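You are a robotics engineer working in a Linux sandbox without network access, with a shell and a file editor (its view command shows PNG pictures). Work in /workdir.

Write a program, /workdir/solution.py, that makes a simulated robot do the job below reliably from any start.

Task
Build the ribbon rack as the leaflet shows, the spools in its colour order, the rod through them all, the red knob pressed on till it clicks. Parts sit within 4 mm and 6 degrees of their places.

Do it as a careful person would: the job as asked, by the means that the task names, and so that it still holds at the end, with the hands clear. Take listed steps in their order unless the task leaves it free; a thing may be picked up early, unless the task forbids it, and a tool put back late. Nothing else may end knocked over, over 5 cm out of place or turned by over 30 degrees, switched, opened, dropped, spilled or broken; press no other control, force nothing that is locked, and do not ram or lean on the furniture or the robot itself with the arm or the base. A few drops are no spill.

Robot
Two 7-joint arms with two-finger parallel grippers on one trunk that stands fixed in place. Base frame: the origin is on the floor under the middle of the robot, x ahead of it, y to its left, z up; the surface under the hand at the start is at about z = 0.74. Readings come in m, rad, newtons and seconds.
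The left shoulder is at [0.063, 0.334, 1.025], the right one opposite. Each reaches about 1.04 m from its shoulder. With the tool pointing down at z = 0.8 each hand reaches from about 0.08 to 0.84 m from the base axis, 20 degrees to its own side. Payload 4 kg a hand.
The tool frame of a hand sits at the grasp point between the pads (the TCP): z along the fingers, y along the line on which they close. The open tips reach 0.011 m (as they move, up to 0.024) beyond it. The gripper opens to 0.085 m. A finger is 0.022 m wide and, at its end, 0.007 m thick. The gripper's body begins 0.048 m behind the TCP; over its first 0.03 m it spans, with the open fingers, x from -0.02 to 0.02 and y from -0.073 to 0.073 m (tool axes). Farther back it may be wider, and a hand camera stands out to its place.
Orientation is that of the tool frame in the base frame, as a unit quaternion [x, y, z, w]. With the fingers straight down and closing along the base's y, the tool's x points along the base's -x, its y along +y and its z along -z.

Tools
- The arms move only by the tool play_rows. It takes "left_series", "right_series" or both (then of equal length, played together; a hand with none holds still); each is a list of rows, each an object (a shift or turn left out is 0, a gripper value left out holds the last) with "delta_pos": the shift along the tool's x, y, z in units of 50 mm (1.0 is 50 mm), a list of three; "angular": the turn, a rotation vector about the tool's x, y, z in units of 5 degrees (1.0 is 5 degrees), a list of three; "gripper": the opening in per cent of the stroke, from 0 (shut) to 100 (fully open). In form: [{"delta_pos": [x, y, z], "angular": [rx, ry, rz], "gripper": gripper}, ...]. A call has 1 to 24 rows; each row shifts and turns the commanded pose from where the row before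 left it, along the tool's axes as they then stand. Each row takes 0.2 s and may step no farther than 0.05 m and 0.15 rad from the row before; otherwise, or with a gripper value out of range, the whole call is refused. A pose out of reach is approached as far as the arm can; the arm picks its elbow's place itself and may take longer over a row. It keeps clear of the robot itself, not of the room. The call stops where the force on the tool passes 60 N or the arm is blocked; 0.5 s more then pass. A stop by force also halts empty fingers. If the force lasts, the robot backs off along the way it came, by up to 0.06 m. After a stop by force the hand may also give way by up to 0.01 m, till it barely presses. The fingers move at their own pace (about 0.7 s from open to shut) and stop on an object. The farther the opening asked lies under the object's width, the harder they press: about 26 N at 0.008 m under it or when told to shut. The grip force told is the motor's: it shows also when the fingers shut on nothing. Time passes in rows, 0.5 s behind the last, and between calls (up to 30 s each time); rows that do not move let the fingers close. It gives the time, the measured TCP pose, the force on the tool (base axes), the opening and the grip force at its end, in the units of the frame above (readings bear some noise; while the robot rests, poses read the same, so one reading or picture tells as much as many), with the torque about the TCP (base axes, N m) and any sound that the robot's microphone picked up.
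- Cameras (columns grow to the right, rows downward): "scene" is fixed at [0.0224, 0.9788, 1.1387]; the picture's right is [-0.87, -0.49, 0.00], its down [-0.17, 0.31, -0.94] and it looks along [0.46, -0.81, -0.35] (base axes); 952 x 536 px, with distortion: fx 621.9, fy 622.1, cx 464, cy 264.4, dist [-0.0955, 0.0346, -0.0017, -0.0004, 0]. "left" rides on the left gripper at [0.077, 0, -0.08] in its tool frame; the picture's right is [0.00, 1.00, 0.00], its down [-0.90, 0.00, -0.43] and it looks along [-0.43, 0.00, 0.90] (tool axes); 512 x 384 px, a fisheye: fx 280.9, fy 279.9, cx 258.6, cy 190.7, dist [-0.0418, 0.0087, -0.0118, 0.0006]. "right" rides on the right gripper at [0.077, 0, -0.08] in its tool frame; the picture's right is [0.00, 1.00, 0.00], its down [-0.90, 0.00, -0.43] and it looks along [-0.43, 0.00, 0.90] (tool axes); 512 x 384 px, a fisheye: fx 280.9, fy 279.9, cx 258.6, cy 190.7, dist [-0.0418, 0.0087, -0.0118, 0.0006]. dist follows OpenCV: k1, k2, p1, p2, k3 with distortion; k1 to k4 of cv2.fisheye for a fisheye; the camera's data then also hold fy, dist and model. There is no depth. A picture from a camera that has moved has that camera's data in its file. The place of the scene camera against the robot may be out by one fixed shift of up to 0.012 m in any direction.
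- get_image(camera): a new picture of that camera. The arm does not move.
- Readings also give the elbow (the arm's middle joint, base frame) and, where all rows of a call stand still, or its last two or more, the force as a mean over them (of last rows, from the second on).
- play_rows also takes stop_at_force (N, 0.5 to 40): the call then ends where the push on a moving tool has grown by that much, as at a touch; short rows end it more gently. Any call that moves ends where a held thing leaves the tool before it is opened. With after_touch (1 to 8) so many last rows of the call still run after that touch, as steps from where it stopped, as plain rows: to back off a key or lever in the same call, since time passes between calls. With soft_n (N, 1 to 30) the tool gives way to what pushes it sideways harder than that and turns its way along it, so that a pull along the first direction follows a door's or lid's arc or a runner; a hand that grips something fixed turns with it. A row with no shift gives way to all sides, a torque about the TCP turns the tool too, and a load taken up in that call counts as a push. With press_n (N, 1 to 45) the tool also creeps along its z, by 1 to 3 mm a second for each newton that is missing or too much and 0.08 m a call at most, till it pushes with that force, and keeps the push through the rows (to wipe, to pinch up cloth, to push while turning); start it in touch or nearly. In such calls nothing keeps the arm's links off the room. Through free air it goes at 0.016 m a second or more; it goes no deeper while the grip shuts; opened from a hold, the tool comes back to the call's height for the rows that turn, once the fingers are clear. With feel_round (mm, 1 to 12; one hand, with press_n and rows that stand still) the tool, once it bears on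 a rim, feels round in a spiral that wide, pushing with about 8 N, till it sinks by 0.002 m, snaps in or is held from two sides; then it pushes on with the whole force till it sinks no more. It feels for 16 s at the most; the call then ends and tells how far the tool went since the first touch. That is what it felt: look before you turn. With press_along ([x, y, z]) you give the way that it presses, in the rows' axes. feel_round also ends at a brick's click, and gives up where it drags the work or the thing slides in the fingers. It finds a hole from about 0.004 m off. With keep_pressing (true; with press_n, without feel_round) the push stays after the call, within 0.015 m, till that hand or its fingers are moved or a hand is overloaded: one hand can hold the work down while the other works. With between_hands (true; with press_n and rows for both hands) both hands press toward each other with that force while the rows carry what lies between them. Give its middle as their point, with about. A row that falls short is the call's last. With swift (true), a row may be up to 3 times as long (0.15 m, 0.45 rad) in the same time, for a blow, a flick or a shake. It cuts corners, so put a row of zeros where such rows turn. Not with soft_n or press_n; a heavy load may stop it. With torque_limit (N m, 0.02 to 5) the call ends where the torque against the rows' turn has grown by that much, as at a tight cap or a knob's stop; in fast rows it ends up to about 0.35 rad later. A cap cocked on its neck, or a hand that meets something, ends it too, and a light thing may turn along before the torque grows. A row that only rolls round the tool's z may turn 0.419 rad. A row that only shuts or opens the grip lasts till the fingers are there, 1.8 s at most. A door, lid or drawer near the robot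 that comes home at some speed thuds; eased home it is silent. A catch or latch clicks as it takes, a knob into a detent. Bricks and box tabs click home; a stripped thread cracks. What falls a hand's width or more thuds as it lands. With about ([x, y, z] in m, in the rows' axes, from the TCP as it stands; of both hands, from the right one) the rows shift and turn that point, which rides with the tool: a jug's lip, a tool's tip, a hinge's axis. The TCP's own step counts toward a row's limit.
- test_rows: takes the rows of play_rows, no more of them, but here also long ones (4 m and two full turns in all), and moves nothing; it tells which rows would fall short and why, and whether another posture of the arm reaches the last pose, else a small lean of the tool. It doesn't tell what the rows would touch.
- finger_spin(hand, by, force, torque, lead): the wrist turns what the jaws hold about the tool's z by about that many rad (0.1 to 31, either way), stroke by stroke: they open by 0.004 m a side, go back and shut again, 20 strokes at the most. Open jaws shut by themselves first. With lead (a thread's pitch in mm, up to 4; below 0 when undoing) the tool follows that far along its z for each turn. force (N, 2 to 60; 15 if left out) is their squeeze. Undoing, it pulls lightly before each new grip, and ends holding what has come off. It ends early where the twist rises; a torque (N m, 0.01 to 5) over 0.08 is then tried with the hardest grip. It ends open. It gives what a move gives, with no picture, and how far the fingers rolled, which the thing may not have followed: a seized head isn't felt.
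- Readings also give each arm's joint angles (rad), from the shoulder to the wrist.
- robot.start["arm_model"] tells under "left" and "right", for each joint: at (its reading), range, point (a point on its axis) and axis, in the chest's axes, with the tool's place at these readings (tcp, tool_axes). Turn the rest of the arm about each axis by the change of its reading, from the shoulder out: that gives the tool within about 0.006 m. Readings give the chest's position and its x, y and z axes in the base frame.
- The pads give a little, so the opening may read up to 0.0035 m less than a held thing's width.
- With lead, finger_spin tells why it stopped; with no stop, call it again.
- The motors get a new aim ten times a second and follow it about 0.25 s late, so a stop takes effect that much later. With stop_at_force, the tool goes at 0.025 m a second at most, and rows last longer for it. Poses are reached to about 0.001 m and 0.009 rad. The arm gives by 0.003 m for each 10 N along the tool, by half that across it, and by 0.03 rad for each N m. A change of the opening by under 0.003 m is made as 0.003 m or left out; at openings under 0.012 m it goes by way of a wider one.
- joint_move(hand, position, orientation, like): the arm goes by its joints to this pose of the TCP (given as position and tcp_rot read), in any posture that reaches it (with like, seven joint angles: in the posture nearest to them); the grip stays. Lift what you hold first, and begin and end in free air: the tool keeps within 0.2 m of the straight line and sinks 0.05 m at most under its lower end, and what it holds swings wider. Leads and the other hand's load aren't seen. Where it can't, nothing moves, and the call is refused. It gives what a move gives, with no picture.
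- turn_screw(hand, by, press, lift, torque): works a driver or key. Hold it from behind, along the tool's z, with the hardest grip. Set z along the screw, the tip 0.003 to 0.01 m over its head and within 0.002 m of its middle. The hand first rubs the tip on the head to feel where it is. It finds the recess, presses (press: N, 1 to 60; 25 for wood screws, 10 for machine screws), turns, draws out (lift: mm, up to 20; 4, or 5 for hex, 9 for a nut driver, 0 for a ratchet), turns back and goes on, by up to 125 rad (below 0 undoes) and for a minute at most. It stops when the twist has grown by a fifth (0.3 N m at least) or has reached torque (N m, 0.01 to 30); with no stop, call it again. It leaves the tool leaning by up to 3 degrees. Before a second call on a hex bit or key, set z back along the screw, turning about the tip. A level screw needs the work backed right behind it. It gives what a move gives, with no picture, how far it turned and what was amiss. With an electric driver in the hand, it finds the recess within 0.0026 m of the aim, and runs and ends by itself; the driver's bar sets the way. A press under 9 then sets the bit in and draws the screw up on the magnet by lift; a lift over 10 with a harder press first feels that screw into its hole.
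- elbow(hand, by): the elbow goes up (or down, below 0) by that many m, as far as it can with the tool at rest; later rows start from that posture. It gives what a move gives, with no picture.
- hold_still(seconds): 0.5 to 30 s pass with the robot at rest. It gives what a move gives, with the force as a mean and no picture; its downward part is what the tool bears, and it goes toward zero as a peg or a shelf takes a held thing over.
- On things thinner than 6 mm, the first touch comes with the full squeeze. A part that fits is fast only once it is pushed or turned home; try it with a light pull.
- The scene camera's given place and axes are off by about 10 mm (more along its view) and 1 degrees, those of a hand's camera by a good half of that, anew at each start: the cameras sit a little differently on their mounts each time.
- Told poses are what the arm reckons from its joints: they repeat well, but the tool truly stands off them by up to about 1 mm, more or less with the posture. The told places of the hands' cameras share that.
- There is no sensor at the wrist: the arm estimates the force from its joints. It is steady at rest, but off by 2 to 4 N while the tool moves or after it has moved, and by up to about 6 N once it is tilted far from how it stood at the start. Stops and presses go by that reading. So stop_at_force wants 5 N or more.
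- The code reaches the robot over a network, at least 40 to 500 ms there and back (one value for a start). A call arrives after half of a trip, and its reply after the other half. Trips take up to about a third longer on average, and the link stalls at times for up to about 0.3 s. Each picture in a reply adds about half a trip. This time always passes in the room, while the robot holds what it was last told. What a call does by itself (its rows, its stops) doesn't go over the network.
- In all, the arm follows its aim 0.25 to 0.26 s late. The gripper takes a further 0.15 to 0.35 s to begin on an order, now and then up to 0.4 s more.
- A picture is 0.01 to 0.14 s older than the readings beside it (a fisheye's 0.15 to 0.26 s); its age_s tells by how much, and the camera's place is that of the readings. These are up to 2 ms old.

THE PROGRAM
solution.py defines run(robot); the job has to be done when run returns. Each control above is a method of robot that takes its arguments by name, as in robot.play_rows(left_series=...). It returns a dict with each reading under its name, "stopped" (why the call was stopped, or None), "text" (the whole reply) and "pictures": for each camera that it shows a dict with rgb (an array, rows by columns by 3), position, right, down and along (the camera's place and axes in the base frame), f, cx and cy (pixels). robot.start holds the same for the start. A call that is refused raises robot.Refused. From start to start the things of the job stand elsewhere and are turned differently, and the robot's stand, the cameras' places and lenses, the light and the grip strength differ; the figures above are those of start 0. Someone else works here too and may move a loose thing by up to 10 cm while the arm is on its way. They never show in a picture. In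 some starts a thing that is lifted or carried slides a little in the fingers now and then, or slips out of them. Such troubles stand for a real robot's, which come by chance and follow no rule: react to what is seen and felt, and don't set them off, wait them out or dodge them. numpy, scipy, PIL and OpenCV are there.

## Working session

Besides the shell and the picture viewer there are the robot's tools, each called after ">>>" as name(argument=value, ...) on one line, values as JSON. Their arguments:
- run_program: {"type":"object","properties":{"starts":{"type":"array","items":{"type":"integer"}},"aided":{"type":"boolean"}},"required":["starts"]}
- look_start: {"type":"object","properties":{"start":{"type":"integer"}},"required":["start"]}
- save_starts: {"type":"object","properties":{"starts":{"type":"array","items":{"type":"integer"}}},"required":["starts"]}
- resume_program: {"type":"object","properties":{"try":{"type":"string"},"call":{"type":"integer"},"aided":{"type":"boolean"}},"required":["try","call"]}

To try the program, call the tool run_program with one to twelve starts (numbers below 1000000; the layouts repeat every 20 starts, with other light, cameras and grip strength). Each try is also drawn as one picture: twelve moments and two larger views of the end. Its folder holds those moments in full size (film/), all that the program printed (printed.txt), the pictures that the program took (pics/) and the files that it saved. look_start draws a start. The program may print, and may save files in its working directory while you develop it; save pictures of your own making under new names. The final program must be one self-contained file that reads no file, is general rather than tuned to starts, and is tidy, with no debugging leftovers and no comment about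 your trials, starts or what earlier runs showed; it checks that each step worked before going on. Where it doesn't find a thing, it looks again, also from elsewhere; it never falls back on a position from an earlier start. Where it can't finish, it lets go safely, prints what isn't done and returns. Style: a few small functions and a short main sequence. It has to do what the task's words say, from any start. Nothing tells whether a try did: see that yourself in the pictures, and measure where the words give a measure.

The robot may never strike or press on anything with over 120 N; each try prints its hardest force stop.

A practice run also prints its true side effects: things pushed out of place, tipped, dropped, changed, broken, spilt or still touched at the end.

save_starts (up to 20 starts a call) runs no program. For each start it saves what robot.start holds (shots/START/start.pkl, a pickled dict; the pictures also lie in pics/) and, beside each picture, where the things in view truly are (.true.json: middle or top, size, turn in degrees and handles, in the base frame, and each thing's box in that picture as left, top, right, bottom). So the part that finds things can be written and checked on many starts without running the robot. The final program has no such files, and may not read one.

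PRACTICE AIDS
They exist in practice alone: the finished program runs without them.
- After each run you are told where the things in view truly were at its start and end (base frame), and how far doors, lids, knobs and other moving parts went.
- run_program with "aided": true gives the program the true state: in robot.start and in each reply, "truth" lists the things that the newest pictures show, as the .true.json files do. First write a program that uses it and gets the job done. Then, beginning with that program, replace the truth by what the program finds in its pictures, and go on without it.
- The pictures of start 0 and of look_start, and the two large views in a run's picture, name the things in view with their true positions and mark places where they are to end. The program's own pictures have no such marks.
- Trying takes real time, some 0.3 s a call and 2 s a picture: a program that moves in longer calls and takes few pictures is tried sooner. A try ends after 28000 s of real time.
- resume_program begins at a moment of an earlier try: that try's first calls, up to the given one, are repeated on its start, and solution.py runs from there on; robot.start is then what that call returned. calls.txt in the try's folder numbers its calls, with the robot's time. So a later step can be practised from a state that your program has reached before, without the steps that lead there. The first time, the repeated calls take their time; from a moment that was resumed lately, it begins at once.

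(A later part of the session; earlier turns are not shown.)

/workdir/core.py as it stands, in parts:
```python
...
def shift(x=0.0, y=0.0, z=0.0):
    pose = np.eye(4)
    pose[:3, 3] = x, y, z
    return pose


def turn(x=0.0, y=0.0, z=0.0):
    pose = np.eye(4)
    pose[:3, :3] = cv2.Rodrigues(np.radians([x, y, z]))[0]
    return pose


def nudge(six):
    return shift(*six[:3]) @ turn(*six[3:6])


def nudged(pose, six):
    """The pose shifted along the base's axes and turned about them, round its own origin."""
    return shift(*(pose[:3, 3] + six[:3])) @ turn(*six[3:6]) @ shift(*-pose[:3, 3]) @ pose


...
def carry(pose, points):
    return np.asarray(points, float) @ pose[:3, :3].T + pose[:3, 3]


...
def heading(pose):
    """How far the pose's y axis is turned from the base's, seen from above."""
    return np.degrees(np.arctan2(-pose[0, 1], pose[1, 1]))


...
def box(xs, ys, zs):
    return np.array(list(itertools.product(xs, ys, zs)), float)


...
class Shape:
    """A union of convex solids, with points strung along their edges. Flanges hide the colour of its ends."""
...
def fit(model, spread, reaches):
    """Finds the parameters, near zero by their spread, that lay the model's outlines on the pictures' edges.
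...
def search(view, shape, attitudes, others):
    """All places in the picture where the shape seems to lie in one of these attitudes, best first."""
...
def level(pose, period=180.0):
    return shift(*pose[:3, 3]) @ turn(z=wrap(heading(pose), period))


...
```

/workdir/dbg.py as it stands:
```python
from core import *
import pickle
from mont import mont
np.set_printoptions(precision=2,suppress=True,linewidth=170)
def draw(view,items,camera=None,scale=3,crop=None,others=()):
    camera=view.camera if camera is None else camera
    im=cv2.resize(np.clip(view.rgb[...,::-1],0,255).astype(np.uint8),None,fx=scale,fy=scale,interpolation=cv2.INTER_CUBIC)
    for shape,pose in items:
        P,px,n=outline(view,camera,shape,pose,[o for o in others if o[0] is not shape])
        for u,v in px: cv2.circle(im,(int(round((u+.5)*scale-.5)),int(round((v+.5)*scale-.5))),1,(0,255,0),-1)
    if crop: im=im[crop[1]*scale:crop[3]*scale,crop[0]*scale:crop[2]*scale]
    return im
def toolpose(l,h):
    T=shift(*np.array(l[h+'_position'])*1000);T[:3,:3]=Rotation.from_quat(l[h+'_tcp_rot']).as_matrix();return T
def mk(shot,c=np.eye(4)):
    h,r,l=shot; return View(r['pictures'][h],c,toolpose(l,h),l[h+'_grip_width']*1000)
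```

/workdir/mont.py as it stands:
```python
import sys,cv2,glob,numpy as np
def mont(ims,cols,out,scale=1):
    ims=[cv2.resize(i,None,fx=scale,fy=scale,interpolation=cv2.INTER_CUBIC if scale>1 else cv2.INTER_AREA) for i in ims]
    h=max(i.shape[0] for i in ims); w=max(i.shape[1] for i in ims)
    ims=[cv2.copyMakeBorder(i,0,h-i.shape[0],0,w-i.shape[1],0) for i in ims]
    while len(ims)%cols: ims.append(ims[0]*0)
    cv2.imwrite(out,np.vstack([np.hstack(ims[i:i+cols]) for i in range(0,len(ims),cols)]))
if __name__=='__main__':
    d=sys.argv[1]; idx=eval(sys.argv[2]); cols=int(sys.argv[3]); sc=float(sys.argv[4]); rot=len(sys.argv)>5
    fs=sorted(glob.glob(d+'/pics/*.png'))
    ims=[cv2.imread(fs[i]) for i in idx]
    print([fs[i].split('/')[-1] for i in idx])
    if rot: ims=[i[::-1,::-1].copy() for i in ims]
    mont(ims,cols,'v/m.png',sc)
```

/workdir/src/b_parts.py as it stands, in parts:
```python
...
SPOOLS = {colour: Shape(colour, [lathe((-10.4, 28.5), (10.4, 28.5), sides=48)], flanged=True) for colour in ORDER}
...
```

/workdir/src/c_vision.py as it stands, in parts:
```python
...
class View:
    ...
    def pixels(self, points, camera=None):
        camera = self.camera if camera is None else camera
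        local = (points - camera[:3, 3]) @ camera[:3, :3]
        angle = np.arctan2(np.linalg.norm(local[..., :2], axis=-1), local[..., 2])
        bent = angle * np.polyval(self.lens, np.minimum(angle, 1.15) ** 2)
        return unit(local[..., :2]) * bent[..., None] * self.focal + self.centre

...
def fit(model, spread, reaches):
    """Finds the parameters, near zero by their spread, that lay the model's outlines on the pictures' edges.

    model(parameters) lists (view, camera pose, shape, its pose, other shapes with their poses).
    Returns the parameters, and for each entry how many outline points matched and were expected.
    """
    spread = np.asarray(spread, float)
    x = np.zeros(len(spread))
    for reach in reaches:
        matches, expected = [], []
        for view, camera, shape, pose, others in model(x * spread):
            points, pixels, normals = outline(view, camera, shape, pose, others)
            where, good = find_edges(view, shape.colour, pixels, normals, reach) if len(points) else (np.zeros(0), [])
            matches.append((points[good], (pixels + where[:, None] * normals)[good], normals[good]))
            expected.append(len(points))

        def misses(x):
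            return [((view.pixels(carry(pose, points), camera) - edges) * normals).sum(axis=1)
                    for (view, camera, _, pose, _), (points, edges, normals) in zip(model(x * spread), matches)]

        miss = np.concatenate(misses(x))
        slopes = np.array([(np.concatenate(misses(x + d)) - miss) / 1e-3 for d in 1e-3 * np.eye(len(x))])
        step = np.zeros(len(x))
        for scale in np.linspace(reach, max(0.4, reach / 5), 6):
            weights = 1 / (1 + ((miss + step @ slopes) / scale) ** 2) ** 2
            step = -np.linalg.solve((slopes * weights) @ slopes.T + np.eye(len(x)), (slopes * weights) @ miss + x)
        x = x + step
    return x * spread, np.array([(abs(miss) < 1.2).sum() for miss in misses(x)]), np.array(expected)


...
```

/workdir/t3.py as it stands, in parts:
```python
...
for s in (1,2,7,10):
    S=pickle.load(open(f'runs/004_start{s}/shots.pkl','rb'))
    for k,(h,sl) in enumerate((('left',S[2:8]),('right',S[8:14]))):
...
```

```bash
cd /workdir && cat runs/006_start2/log.txt | cut -c1-220; ls runs/006_start2; ls runs/006_start2/pics | head -8
```

```text
#13 p5 calib right [3.59 -2.31 -4.73 -0.14 0.25 0.09] [116 115 219 230 188 160 2 26 31 60 49 42] [201 115 219 230 229 160 102 101 101 101 102 102] <424.7 18.6 750.5 h2.72>{ribbon ra [425, 20, 754] y-87.0 t0}
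#16 p6 survey pink spool 0.94 0.83 <355.1 -237.9 775.0 h-10.23>{pink ribb [353, -237, 775] y169.0 t90}
#16 p6 survey orange spool 0.62 0.53 <463.9 -197.7 775.0 h-16.13>{orange ri [462, -197, 775] y169.0 t90}
#16 p6 survey yellow spool 0.69 0.53 <440.6 -316.0 775.0 h-9.67>{yellow ri [439, -315, 775] y169.0 t90}
#16 p6 survey green spool 0.68 0.47 <366.0 -178.8 775.0 h-15.71>{green rib [364, -178, 775] y169.0 t90}
#16 p6 survey blue spool 0.57 0.71 <331.4 -356.4 775.0 h-6.31>{blue ribb [330, -355, 775] y169.0 t90}
#16 p6 survey purple spool 0.81 0.55 <451.2 -257.9 775.0 h-11.04>{purple ri [451, -256, 775] y169.0 t90}
#16 p6 survey knob 0.73 0.61 <293.4 -194.7 765.0 h-15.77>{red end k [294, -195, 765] y80.0 t90}
#27 p12 calib left [-0.55 -3.63 -0.06 -0.49 -0.56 -0.16] [102 115 170 230 199 210 45 23 16 34 51 84] [238 115 170 230 199 210 102 102 102 102 102 102] <425.0 19.0 752.2 h2.97>{ribbon ra [425, 20, 754] y-87.0 t0}
#29 p13 survey right end 0.91 0.78 <474.1 252.5 784.0 h-7.37>{rack end [473, 253, 784] y-98.0 t0}
#29 p13 survey left end 0.90 0.93 <487.8 351.4 784.0 h-7.44>{rack end [487, 352, 784] y-98.0 t0}
#29 p13 survey far bar 0.62 0.51 <388.9 314.2 757.0 h-7.51>{guide bar [389, 315, 757] y-98.0 t0}
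#29 p13 survey near bar 0.50 0.48 <344.8 320.0 757.0 h-7.45>{guide bar [345, 321, 757] y-98.0 t0}
#29 p13 survey rod 0.92 0.59 <297.0 326.1 764.0 h-7.52>{spool rod [298, 328, 764] y-112.0 t90}
#31 p14 pick right end 0.99 [-1.23 -0.24 -0.04 -0.01 0 -0.35] <472.8 252.4 784.0 h-7.72>{rack end [473, 253, 784] y-98.0 t0}
#33 p15 pick right end 0.98 [0.17 0.25 -0.02 -0 0 0.09] <473.0 252.6 783.9 h-7.63>{rack end [473, 253, 784] y-98.0 t0}
#36 p15 gripped None 9.90 [0.68 -0.06 -0.11 -0 0 -0.06]
#42 p17 inspect right end [0.67 0.21 2.96 -0.02 -0.54 0.15 0.22 0.19 0.11] [100 170] [123 195] <418.9 169.7 820.4 h2.72>{rack end [418, 170, 823] y-87.0 t0}
#45 p18 base left 1.00 [-0.24 -0.03 -0.41 0 -0 0.01]
#52 p18 above [0.38 0.29 16.07 -0.15 -0.14 -0.15]
#53 p18 down stopped in row 9 (left hand): the force on the tool changed by as much as was asked; the commanded pose now lies on the row's line, as far along as the tool got [0.66 -0.23 -0.73 -0.14 0.2 -0.15]
#57 p20 placed right end <429.7 -77.0 777.8 h2.98>{rack end [430, -77, 780] y-87.0 t0}
#60 p21 pick left end 0.97 [-0.94 0.25 -0.06 -0.01 -0 -0.11] <486.9 351.8 783.9 h-7.55>{rack end [487, 352, 784] y-98.0 t0}
#62 p22 pick left end 0.99 [-0.58 -0.19 -0.02 -0 0 -0.1] <486.3 351.7 783.9 h-7.65>{rack end [487, 352, 784] y-98.0 t0}
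#66 p22 gripped None 9.90 [-0.64 -0.15 -0.53 0.01 0.11 -0.43]
#72 p24 inspect left end [2.04 0.23 2.98 -0.04 -0.57 0.1 -0.06 0.46 0.18] [87 141] [107 171] <417.1 168.5 820.9 h3.45>{rack end [416, 169, 823] y-86.0 t0}
#75 p25 base left 1.00 [1.27 -0.26 0.4 -0 0 0.14]
#77 p25 above [0.16 -0.19 16.16 0.17 -0 0.11]
#78 p25 down stopped in row 9 (left hand): the force on the tool changed by as much as was asked; the commanded pose now lies on the row's line, as far along as the tool got [0.45 -0.31 -0.74 0.17 -0 -0]
#82 p27 placed left end <420.8 114.6 778.2 h3.12>{rack end [420, 115, 780] y-87.0 t0}
#84 p28 pick pink spool 0.54 [-2.56 3.15 -0.01 0 -0 0.39] <353.2 -234.4 775.0 h-9.84>{pink ribb [353, -237, 775] y169.0 t90}
#86 p29 pick pink spool 0.49 [-0.16 0.77 -0.01 -0 0 0.49] <353.1 -233.6 775.0 h-9.35>{pink ribb [353, -237, 775] y169.0 t90}
#89 p29 gripped None 58.10 [-0.15 -0.12 0.34 -0.07 0.09 0.15]
#95 p31 inspect pink spool [1.18 -0.02 0.36 0 3.36 -0 0.03 0.05 -0.09] [20 3] [49 31] <431.5 -131.3 860.6 h2.91>{pink ribb [432, -136, 861] y174.0 t90}
#98 p32 base right 0.98 [-1.66 -1.4 -0.2 -0 -0 -0.26]
#105 p32 above [-0.56 -0.25 25.29 0.13 0.25 0.21]
#106 p32 down stopped in row 7 (right hand): the force on the tool changed by as much as was asked; the commanded pose now lies on the row's line, as far along as the tool got [0.18 0.22 14.69 0.13 0.09 0.22]
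#110 p34 placed pink spool <420.8 89.6 782.0 h2.86>{pink ribb [421, 93, 794] y-102.0 t73}
#113 p35 pick orange spool 0.45 [-3.71 3.33 -0 -0 -0 4.11] <461.3 -193.5 775.0 h-12.02>{orange ri [462, -197, 775] y169.0 t90}
#115 p36 pick orange spool 0.56 [1.74 0.4 -0 -0 0 2.15] <463.1 -193.5 775.0 h-9.86>{orange ri [462, -197, 775] y169.0 t90}
#122 p36 gripped None 58.10 [-0.59 0.23 0.05 -0.01 -0.16 2.23]
#128 p38 inspect orange spool [0.25 -0.02 1.55 0 4.35 -0.01 0.05 0.05 -0.12] [20 3] [49 30] <431.7 -132.9 858.8 h0.34>{orange ri [432, -137, 860] y-169.0 t90}
#131 p39 base right 0.97 [-0.22 -0 -0.09 -0 -0 -0.02]
#136 p39 above [0 -0.04 24.94 -0.11 0.02 -0.24]
#137 p39 down stopped in row 8 (right hand): the force on the tool changed by as much as was asked; the commanded pose now lies on the row's line, as far along as the tool got [0.2 -0.15 13.34 -0.11 0.02 -0.24]
#141 p41 placed orange spool <422.1 60.7 781.9 h2.84>{orange ri [423, 67, 792] y-94.0 t66}
#144 p42 pick yellow spool 0.46 [-1.08 4.22 0 -0 0 -0.46] <440.2 -311.7 775.0 h-10.12>{yellow ri [440, -315, 775] y169.0 t90}
#146 p43 pick yellow spool 0.58 [0.2 0.17 -0 -0 0 0.34] <440.4 -311.5 775.0 h-9.78>{yellow ri [440, -315, 775] y169.0 t90}
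#153 p43 gripped None 57.80 [0.39 0.81 0.46 -0.01 -0.16 0.2]
#159 p45 inspect yellow spool [0.49 -0.01 0.59 0 1.38 -0 -0.01 -0 0.01] [21 2] [49 29] <432.5 -131.9 859.8 h2.76>{yellow ri [433, -136, 861] y-42.0 t90}
#162 p46 base right 0.86 [0.57 2.75 -0.26 -0 -0 -0.12]
#169 p46 above [0.52 0.27 25.27 -0 -0.05 -0.12]
#170 p46 down stopped in row 7 (right hand): the force on the tool changed by as much as was asked; the commanded pose now lies on the row's line, as far along as the tool got [0.64 0.27 14.77 -0 -0.21 -0.12]
#174 p48 placed yellow spool <424.0 34.5 781.7 h2.72>{yellow ri [424, 41, 791] y-86.0 t67}
#177 p49 pick green spool 0.36 [-0.7 4.47 -0.01 0 0 3.97] <366.5 -174.3 775.0 h-11.73>{green rib [365, -178, 775] y169.0 t90}
#179 p50 pick green spool 0.37 [-0.94 0.53 -0.01 0 -0 2.85] <365.7 -173.6 775.0 h-8.88>{green rib [365, -178, 775] y169.0 t90}
#182 p50 gripped None 58.10 [-0.1 0.18 0.14 0.16 -0.01 2.81]
#188 p52 inspect green spool [-0.01 -0 0.75 0 0.2 -0 0 0 0] [11 0] [50 28] <432.1 -130.0 857.8 h0.16>{green rib [432, -134, 859] y180.0 t90}
#191 p53 base right 0.98 [-0.18 0.03 -0.29 -0 -0 0.03]
#198 p53 above [-0.41 -0.14 24.71 -0.03 0.25 0.17]
#199 p53 down stopped in row 7 (right hand): the force on the tool changed by as much as was asked; the commanded pose now lies on the row's line, as far along as the tool got [0.27 -0.47 15.61 -0.03 0.25 0.17]
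#203 p55 placed green spool <425.2 5.5 781.4 h2.75>{green rib [426, 13, 790] y-94.0 t63}
#206 p56 pick blue spool 0.50 [-0.26 4.41 -0.01 0 0 -0.23] <331.6 -352.0 775.0 h-6.55>{blue ribb [331, -355, 775] y169.0 t90}
#208 p57 pick blue spool 0.39 [-0.41 -1.14 0.01 -0 0 -3.5] <331.0 -353.1 775.0 h-10.05>{blue ribb [331, -355, 775] y169.0 t90}
#215 p57 gripped None 59.10 [0.05 -0.35 0.46 -0.15 0.18 -3.73]
#221 p59 inspect blue spool [1.79 -0.02 1.05 0 1.28 0 0.01 0.02 -0.04] [23 1] [49 33] <430.0 -127.1 858.3 h6.33>{blue ribb [430, -131, 860] y169.0 t90}
#224 p60 base right 1.00 [0.11 -0 -0.13 -0 -0 -0.04]
#227 p60 above [0.18 -0.1 24.91 0.14 -0.29 0.21]
#228 p60 down stopped in row 7 (right hand): the force on the tool changed by as much as was asked; the commanded pose now lies on the row's line, as far along as the tool got [-0 0.31 14.11 0.14 -0.29 0.21]
#232 p62 placed blue spool <426.6 -23.4 781.2 h2.71>{blue ribb [427, -15, 789] y-94.0 t62}
#235 p63 pick purple spool 0.41 [0.09 2.57 -0 -0 -0 0.22] <451.8 -255.4 775.0 h-10.82>{purple ri [452, -256, 775] y169.0 t90}
#237 p64 pick purple spool 0.39 [0.32 0.59 -0 -0 0 0.81] <452.2 -254.9 775.0 h-10.01>{purple ri [452, -256, 775] y169.0 t90}
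#241 p64 gripped None 57.80 [-0.14 -0.08 -0.64 0.06 -0.25 1.02]
#247 p66 inspect purple spool [1.63 -0 2.04 -0 2.13 -0 -0.02 0 0.01] [11 3] [49 35] <431.4 -128.3 858.6 h1.46>{purple ri [431, -131, 860] y-173.0 t90}
#250 p67 base right 1.00 [-0.04 0 -0.31 0 -0 -0.06]
#253 p67 above [0.2 0.02 25.1 -0.14 0.21 -0.22]
#254 p67 down stopped in row 7 (right hand): the force on the tool changed by as much as was asked; the commanded pose now lies on the row's line, as far along as the tool got [-1.29 0.29 15.2 -0.14 0.21 -0.22]
#258 p69 placed purple spool <427.9 -52.4 780.9 h2.65>{purple ri [427, -43, 787] y-93.0 t63}
#260 p70 pick far bar 1.00 [-0.52 0.5 -0.04 0 0 0.02] <388.4 314.7 757.0 h-7.49>{guide bar [389, 315, 757] y-98.0 t0}
#262 p71 pick far bar 1.00 [-1.1 -0.23 -0.05 0 0 -0.13] <387.3 314.6 756.9 h-7.62>{guide bar [389, 315, 757] y-98.0 t0}
#266 p71 gripped None 5.00 [-0.21 0.93 -0.11 -0.1 -0.24 -0.08]
#272 p73 inspect far bar [-0.99 -0.32 3.34 0.09 -0.63 -0.49 -0.41 -0.02 0.15] [84 72] [150 130] <466.7 171.1 820.9 h3.24>{guide bar [467, 173, 824] y-87.0 t0}
#275 p74 base left 0.81 [-1.65 -0.46 0.29 0 0 -0.26]
#283 p74 above [-0.09 0.25 16.14 -0.14 0.08 -0.11]
#284 p74 down None [0.09 -0.31 -3.06 -0.47 0.09 0.05]
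#288 p76 placed far bar <471.9 21.5 778.7 h2.38>{guide bar [471, 23, 779] y-88.0 t3}
#291 p77 pick near bar 0.99 [-1.58 0.54 -0.03 -0 -0 0.09] <343.3 320.7 757.0 h-7.36>{guide bar [344, 321, 757] y-98.0 t0}
#293 p78 pick near bar 1.00 [0.12 0.19 -0 -0.01 0 -0.06] <343.5 320.9 757.0 h-7.42>{guide bar [344, 321, 757] y-98.0 t0}
#296 p78 gripped None 5.30 [-0.58 0.01 -0.84 -0.14 0.33 -0.12]
#302 p80 inspect near bar [-0.3 -0.29 4.36 0.08 -1.6 -0.41 -0.48 -0.06 0.17] [80 93] [150 135] <366.5 165.0 821.9 h3.15>{guide bar [367, 167, 826] y-87.0 t0}
#305 p81 base left 0.93 [0.69 0.13 0 0 -0 0.56]
#312 p81 above [0.41 -0.74 15.91 0.02 0.2 -0.02]
#313 p81 down None [0.39 -1.14 -4.69 0.02 0.2 0.06]
#317 p83 placed near bar <374.7 17.1 778.7 h2.94>{guide bar [375, 18, 773] y-87.0 t0}
calls.txt
film
film.png
log.txt
pics
printed.txt
shots.pkl
solution.py
trace.txt
000_left.json
000_left.png
000_right.json
000_right.png
000_scene.json
000_scene.png
005_right.json
005_right.png
```

```bash
cd /workdir && cat > pv.py <<'EOF'
# pv.py RUN "idx list" cols scale : montage of the program's own shots (p-index)
import sys,pickle,cv2,numpy as np
from mont import mont
import glob
run=glob.glob('runs/%s*'%sys.argv[1])[0]
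S=pickle.load(open(run+'/shots.pkl','rb'))
ims=[]
for i in eval(sys.argv[2]):
    h,r,l=S[i]; im=np.asarray(r['pictures'][h]['rgb'],np.uint8)[...,::-1].copy()
    cv2.putText(im,'p%d %s'%(i,h[0]),(4,16),0,0.55,(0,0,255),2); ims.append(im)
mont(ims,int(sys.argv[3]),'v/m.png',float(sys.argv[4]))
EOF
python pv.py 006_start2 "range(27,35)" 4 0.95
```

```text
(no output)
```

View /workdir/v/m.png

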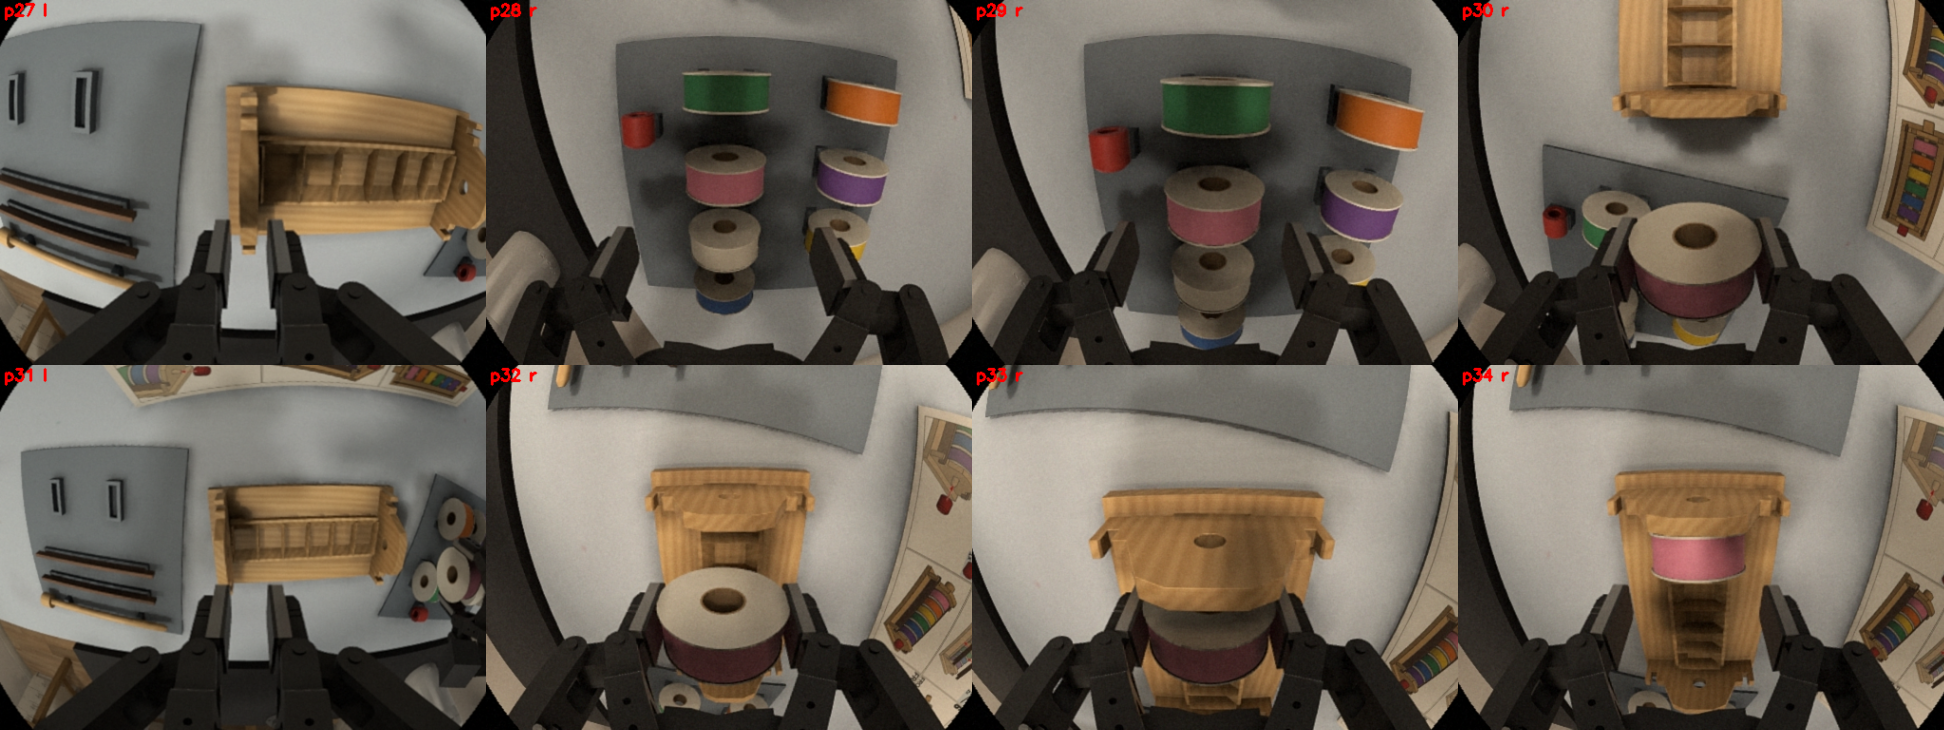

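```bash
cd /workdir && cat > t4.py <<'EOF'
from dbg import *
S=pickle.load(open('runs/006_start2/shots.pkl','rb'))
c=nudge([3.59,-2.31,-4.73,-0.14,0.25,0.09])
ims=[]
for i,crop in ((28,(190,50,330,240)),(29,(180,60,330,280))):
    v=mk(S[i],c)
    items=[(SPOOLS['pink'],shift(353,-237,775)@turn(z=-11)),(SPOOLS['green'],shift(364.5,-178,775)@turn(z=-11))]
    ims.append(draw(v,items,scale=5,crop=crop))
mont(ims,2,'v/m.png')
EOF
python t4.py
```

```text
(no output)
```

View /workdir/v/m.png

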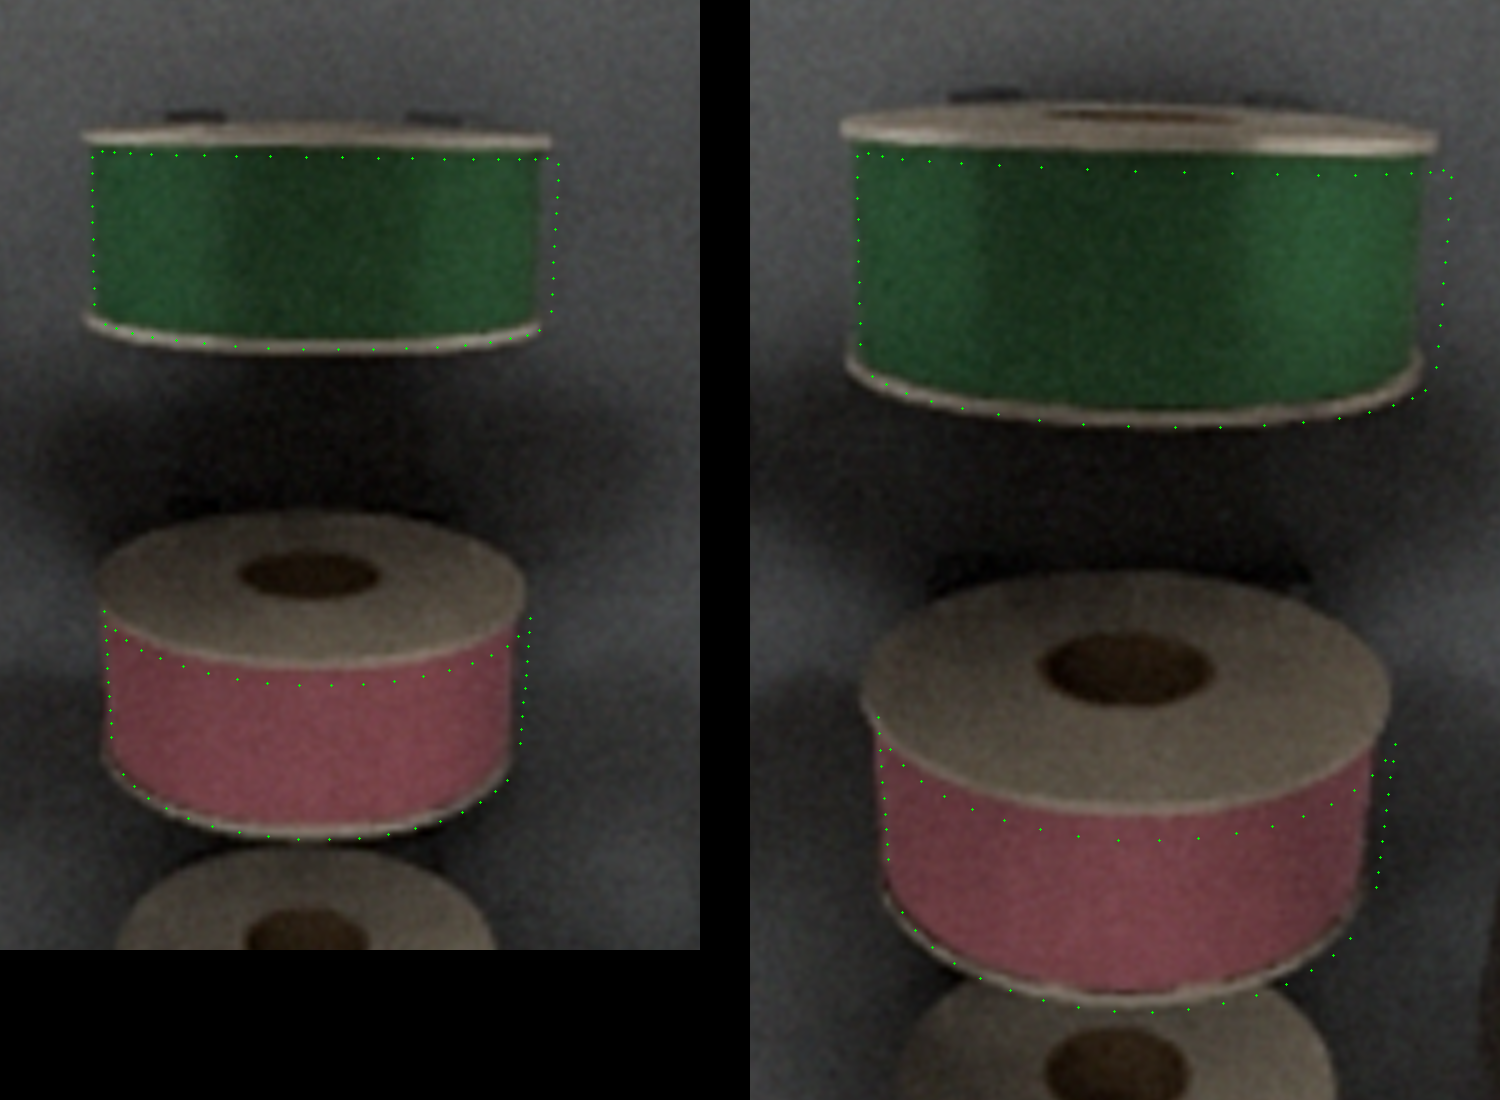

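```bash
cd /workdir && python - <<'EOF'
import json,glob,collections
Z=collections.defaultdict(set)
for f in glob.glob('shots/*/pics/*.true.json'):
    d=json.load(open(f))
    for t in (d if isinstance(d,list) else d.get('things',[])):
        Z[t['name']].add((round(t['centre'][2],4),tuple(t.get('size',[]))))
for k,v in Z.items(): print(k,list(v)[:4])
EOF
cat > t5.py <<'EOF'
from dbg import *
import core
def cal(S,idx,sign,dims=(62,112),zs=0.05,pads_=False):
    B=Shape("wood", [box((-dims[0], dims[0]), (-dims[1], dims[1]), (-14, 0)), box((-25, 25), (-88, 88), (0, 15))], 3.0)
    views=[mk(S[i]) for i in idx]
    base=level(search(views[0],B,[shift(z=754)],[])[0][2]); base[2,3]=754
    def model(x):
        return [(v, shift(*x[12 + 3 * i:15 + 3 * i]) @ v.told @ nudge(x), B, nudged(base, x[6:]), v.gripper) for i, v in enumerate(views)]
    x,m,e=fit(model,[6, 6, 6, 0.7, 0.7, 0.7, 9, 9, zs, 0.05, 0.05, 3] + [0.3] * 3 * len(views),(20,20,12,6,3,2,2))
    print(x[:6],m,e,nudged(base,x[6:])[:3,3],heading(nudged(base,x[6:]))); print('   ',x[12:].reshape(-1,3).T)
    return nudge(x),nudged(base,x[6:])
if __name__=='__main__':
    S=pickle.load(open('runs/006_start2/shots.pkl','rb'))
    cal(S,range(0,6),-1); cal(S,range(7,13),1)
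EOF
python t5.py
```

```text
ribbon rack base [(0.754, (0.224, 0.124, 0.029))]
rack end [(0.784, (0.01, 0.116, 0.076))]
guide bar [(0.757, (0.212, 0.005, 0.022))]
pink ribbon spool [(0.775, (0.058, 0.058, 0.024))]
orange ribbon spool [(0.775, (0.058, 0.058, 0.024))]
yellow ribbon spool [(0.775, (0.058, 0.058, 0.024))]
green ribbon spool [(0.775, (0.058, 0.058, 0.024))]
blue ribbon spool [(0.775, (0.058, 0.058, 0.024))]
purple ribbon spool [(0.775, (0.058, 0.058, 0.024))]
spool rod [(0.764, (0.026, 0.026, 0.242))]
red end knob [(0.765, (0.026, 0.026, 0.024))]
white ribbon spool [(0.775, (0.058, 0.058, 0.024))]
ribbon spool board [(0.75, (0.26, 0.24, 0.019))]
rack parts board [(0.75, (0.28, 0.28, 0.021))]
ribbon rack leaflet [(0.873, (0.42, 0.193, 0.265))]
[ 4.03  1.91 -6.85  0.33  0.14 -0.16] [116 115 215 230 213 159] [185 115 216 230 214 159] [424.41  19.4  754.  ] 2.9183431935557116
    [[-0.17 -0.43  0.06  0.43  0.37 -0.27]
 [-0.08  0.17 -0.11 -0.01 -0.13  0.18]
 [ 0.02  0.06  0.11 -0.13 -0.07  0.02]]
[ 1.53 -0.5  -1.02 -0.07 -0.96  0.08] [126 115 169 230 197 206] [238 115 169 230 197 206] [425.06  18.42 754.  ] 2.57967385742911
    [[-0.05 -0.28 -0.06  0.27  0.14 -0.03]
 [ 0.05  0.05 -0.16  0.12  0.1  -0.17]
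 [-0.05  0.21  0.05 -0.17 -0.32  0.29]]
```

```bash
cd /workdir && cat > t6.py <<'EOF'
from t5 import *
S=pickle.load(open('runs/006_start2/shots.pkl','rb'))
B=Shape("wood", [box((-62, 62), (-112, 112), (-14, 0)), box((-25, 25), (-88, 88), (0, 15))], 3.0)
cr,br=cal(S,range(0,6),-1); cl,bl=cal(S,range(7,13),1)
ims=[]
for i,c,b in ((0,cr,br),(7,cl,bl)):
    v=mk(S[i],c); px=v.pixels(carry(b,B.corners)); lo=np.maximum(px.min(0)-10,0).astype(int); hi=(px.max(0)+10).astype(int)
    ims.append(draw(v,[(B,b)],scale=7,crop=(*lo,*hi)))
mont(ims,2,'v/m.png')
EOF
python t6.py
```

```text
[ 4.03  1.91 -6.85  0.33  0.14 -0.16] [116 115 215 230 213 159] [185 115 216 230 214 159] [424.41  19.4  754.  ] 2.9183431935557116
    [[-0.17 -0.43  0.06  0.43  0.37 -0.27]
 [-0.08  0.17 -0.11 -0.01 -0.13  0.18]
 [ 0.02  0.06  0.11 -0.13 -0.07  0.02]]
[ 1.53 -0.5  -1.02 -0.07 -0.96  0.08] [126 115 169 230 197 206] [238 115 169 230 197 206] [425.06  18.42 754.  ] 2.57967385742911
    [[-0.05 -0.28 -0.06  0.27  0.14 -0.03]
 [ 0.05  0.05 -0.16  0.12  0.1  -0.17]
 [-0.05  0.21  0.05 -0.17 -0.32  0.29]]
```

View /workdir/v/m.png

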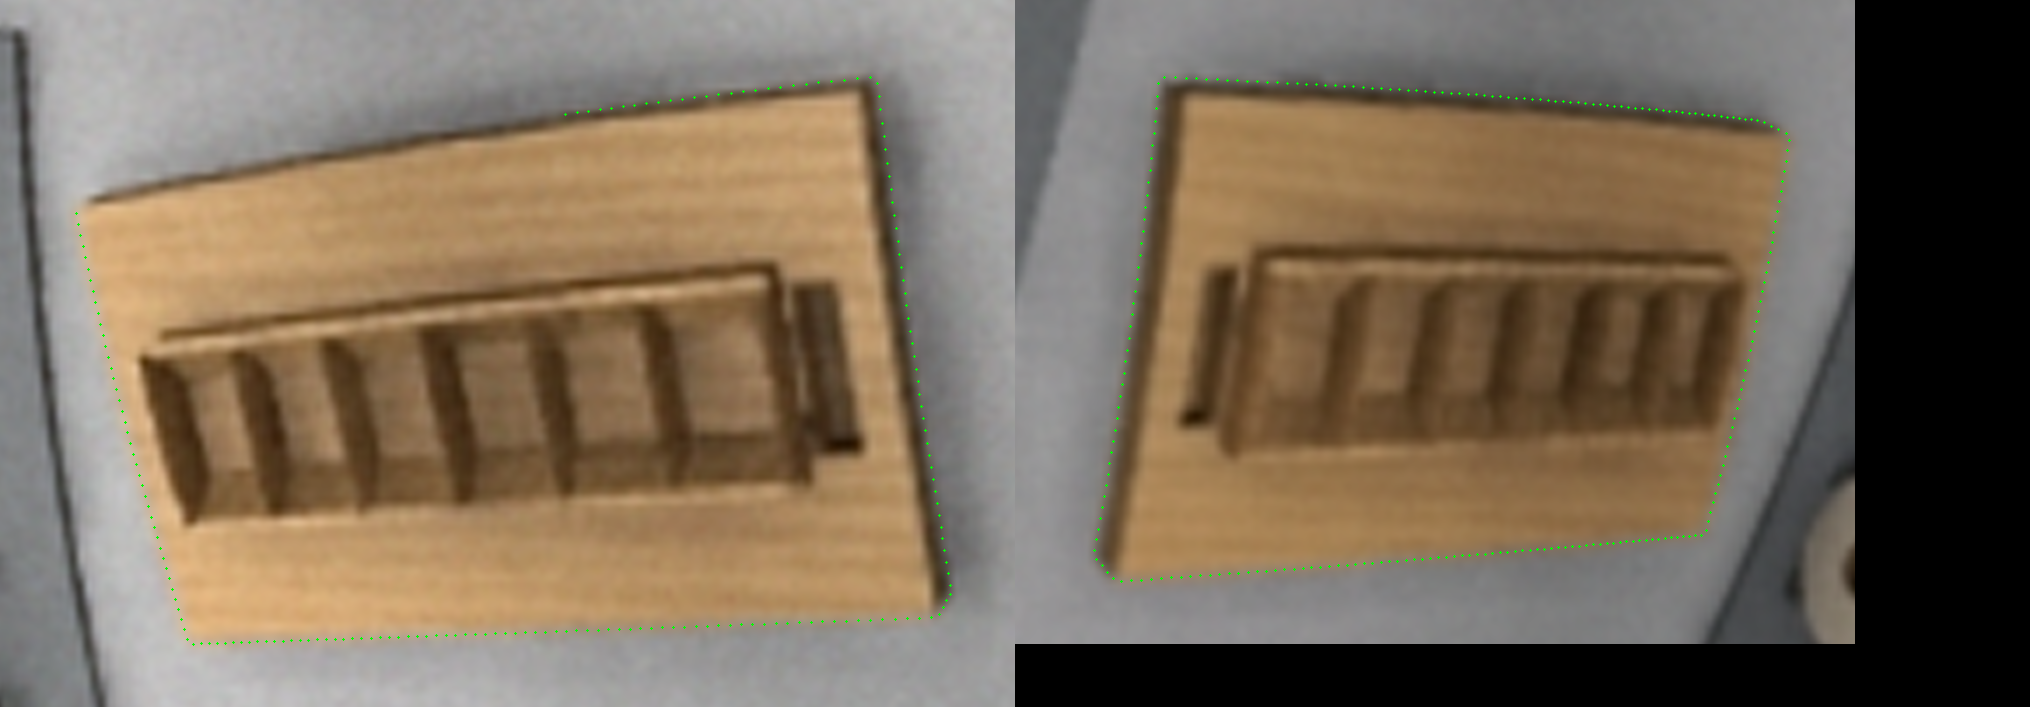

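```bash
cd /workdir && python pv.py 006_start2 "[79,80,82,83,16,17]" 3 1.25
```

```text
(no output)
```

View /workdir/v/m.png

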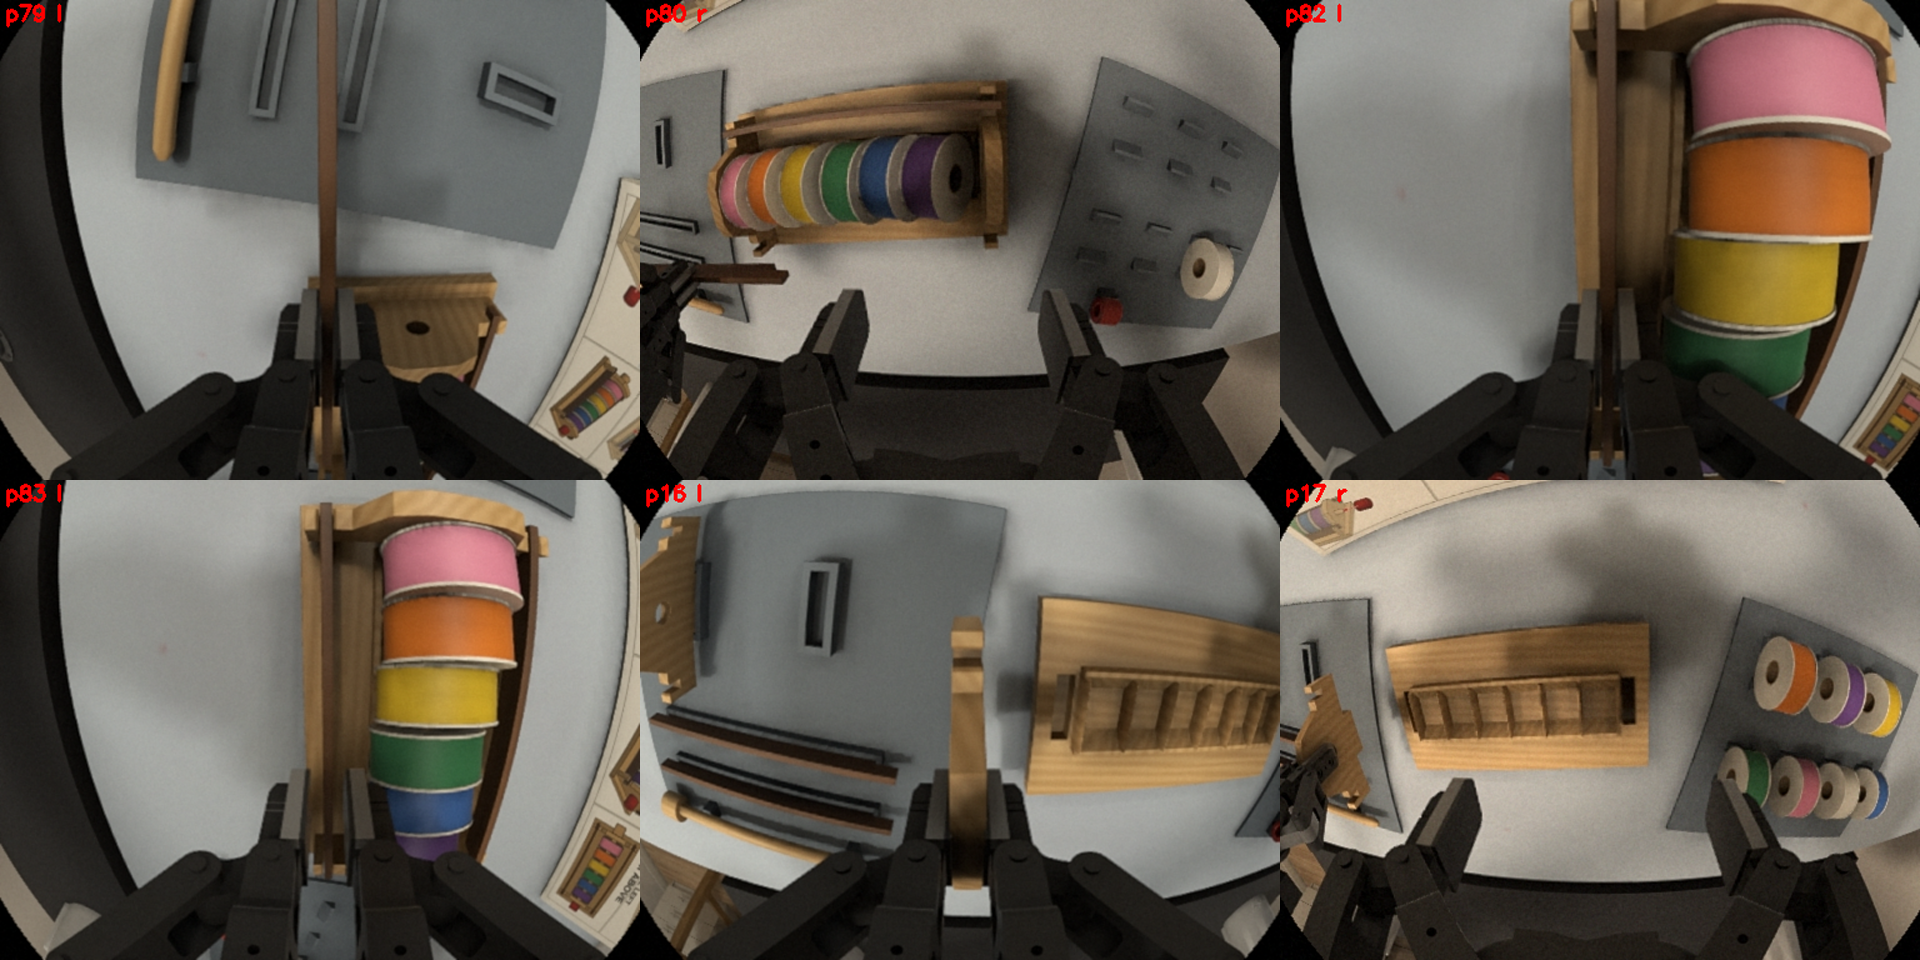

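```bash
cd /workdir && cat >> dbg.py <<'EOF'
def rect(view,pose,axes,ur,vr,w=0.0,s=6,grid=10):
    """picture laid on a plane of the pose's frame; axes e.g. (1,2): u along y, v along z"""
    u,v=np.meshgrid(np.arange(ur[0],ur[1],1/s),np.arange(vr[1],vr[0],-1/s))
    P=np.zeros(u.shape+(3,))+w; P[...,axes[0]]=u; P[...,axes[1]]=v
    im=cv2.remap(view.rgb,*view.pixels(carry(pose,P)).astype(np.float32).transpose(2,0,1),cv2.INTER_CUBIC)
    im=np.ascontiguousarray(np.clip(255*(im.clip(0,255)/255)**0.7,0,255).astype(np.uint8)[...,::-1])
    for a in range(int(np.ceil(ur[0]/grid))*grid,ur[1],grid):
        for b in range(int(np.ceil(vr[0]/grid))*grid,vr[1],grid): cv2.circle(im,(int((a-ur[0])*s),int((vr[1]-b)*s)),1,(255,255,0),-1)
        cv2.putText(im,str(a),(int((a-ur[0])*s)-8,12),0,0.4,(0,0,255),1)
    for b in range(int(np.ceil(vr[0]/grid))*grid,vr[1],grid): cv2.putText(im,str(b),(0,int((vr[1]-b)*s)+4),0,0.4,(0,0,255),1)
    return im
def load(run):
    import glob
    return pickle.load(open(glob.glob('runs/%s'%run)[0]+'/shots.pkl','rb'))
EOF
cat > t6.py <<'EOF'
from dbg import *
S=load('006_start2')
cr=nudge([4.03,1.91,-6.85,0.33,0.14,-0.16]); cl=nudge([1.53,-0.5,-1.02,-0.07,-0.96,0.08])
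bar=shift(367,167,826)@turn(z=3)
ims=[rect(mk(S[80],cr),bar,(1,2),(-120,-20),(-25,25),2.5,9), rect(mk(S[73],cr),shift(467,173,824)@turn(z=3),(1,2),(-120,-20),(-25,25),2.5,9),
 rect(mk(S[17],cr),shift(418,170,823)@turn(z=3),(0,2),(-70,70),(-45,45),-5,6),rect(mk(S[16],cl),shift(389,315,757)@turn(z=-7.6),(1,2),(-120,-20),(-25,25),2.5,9)]
mont(ims,2,'v/m.png')
EOF
python t6.py
```

```text
(no output)
```

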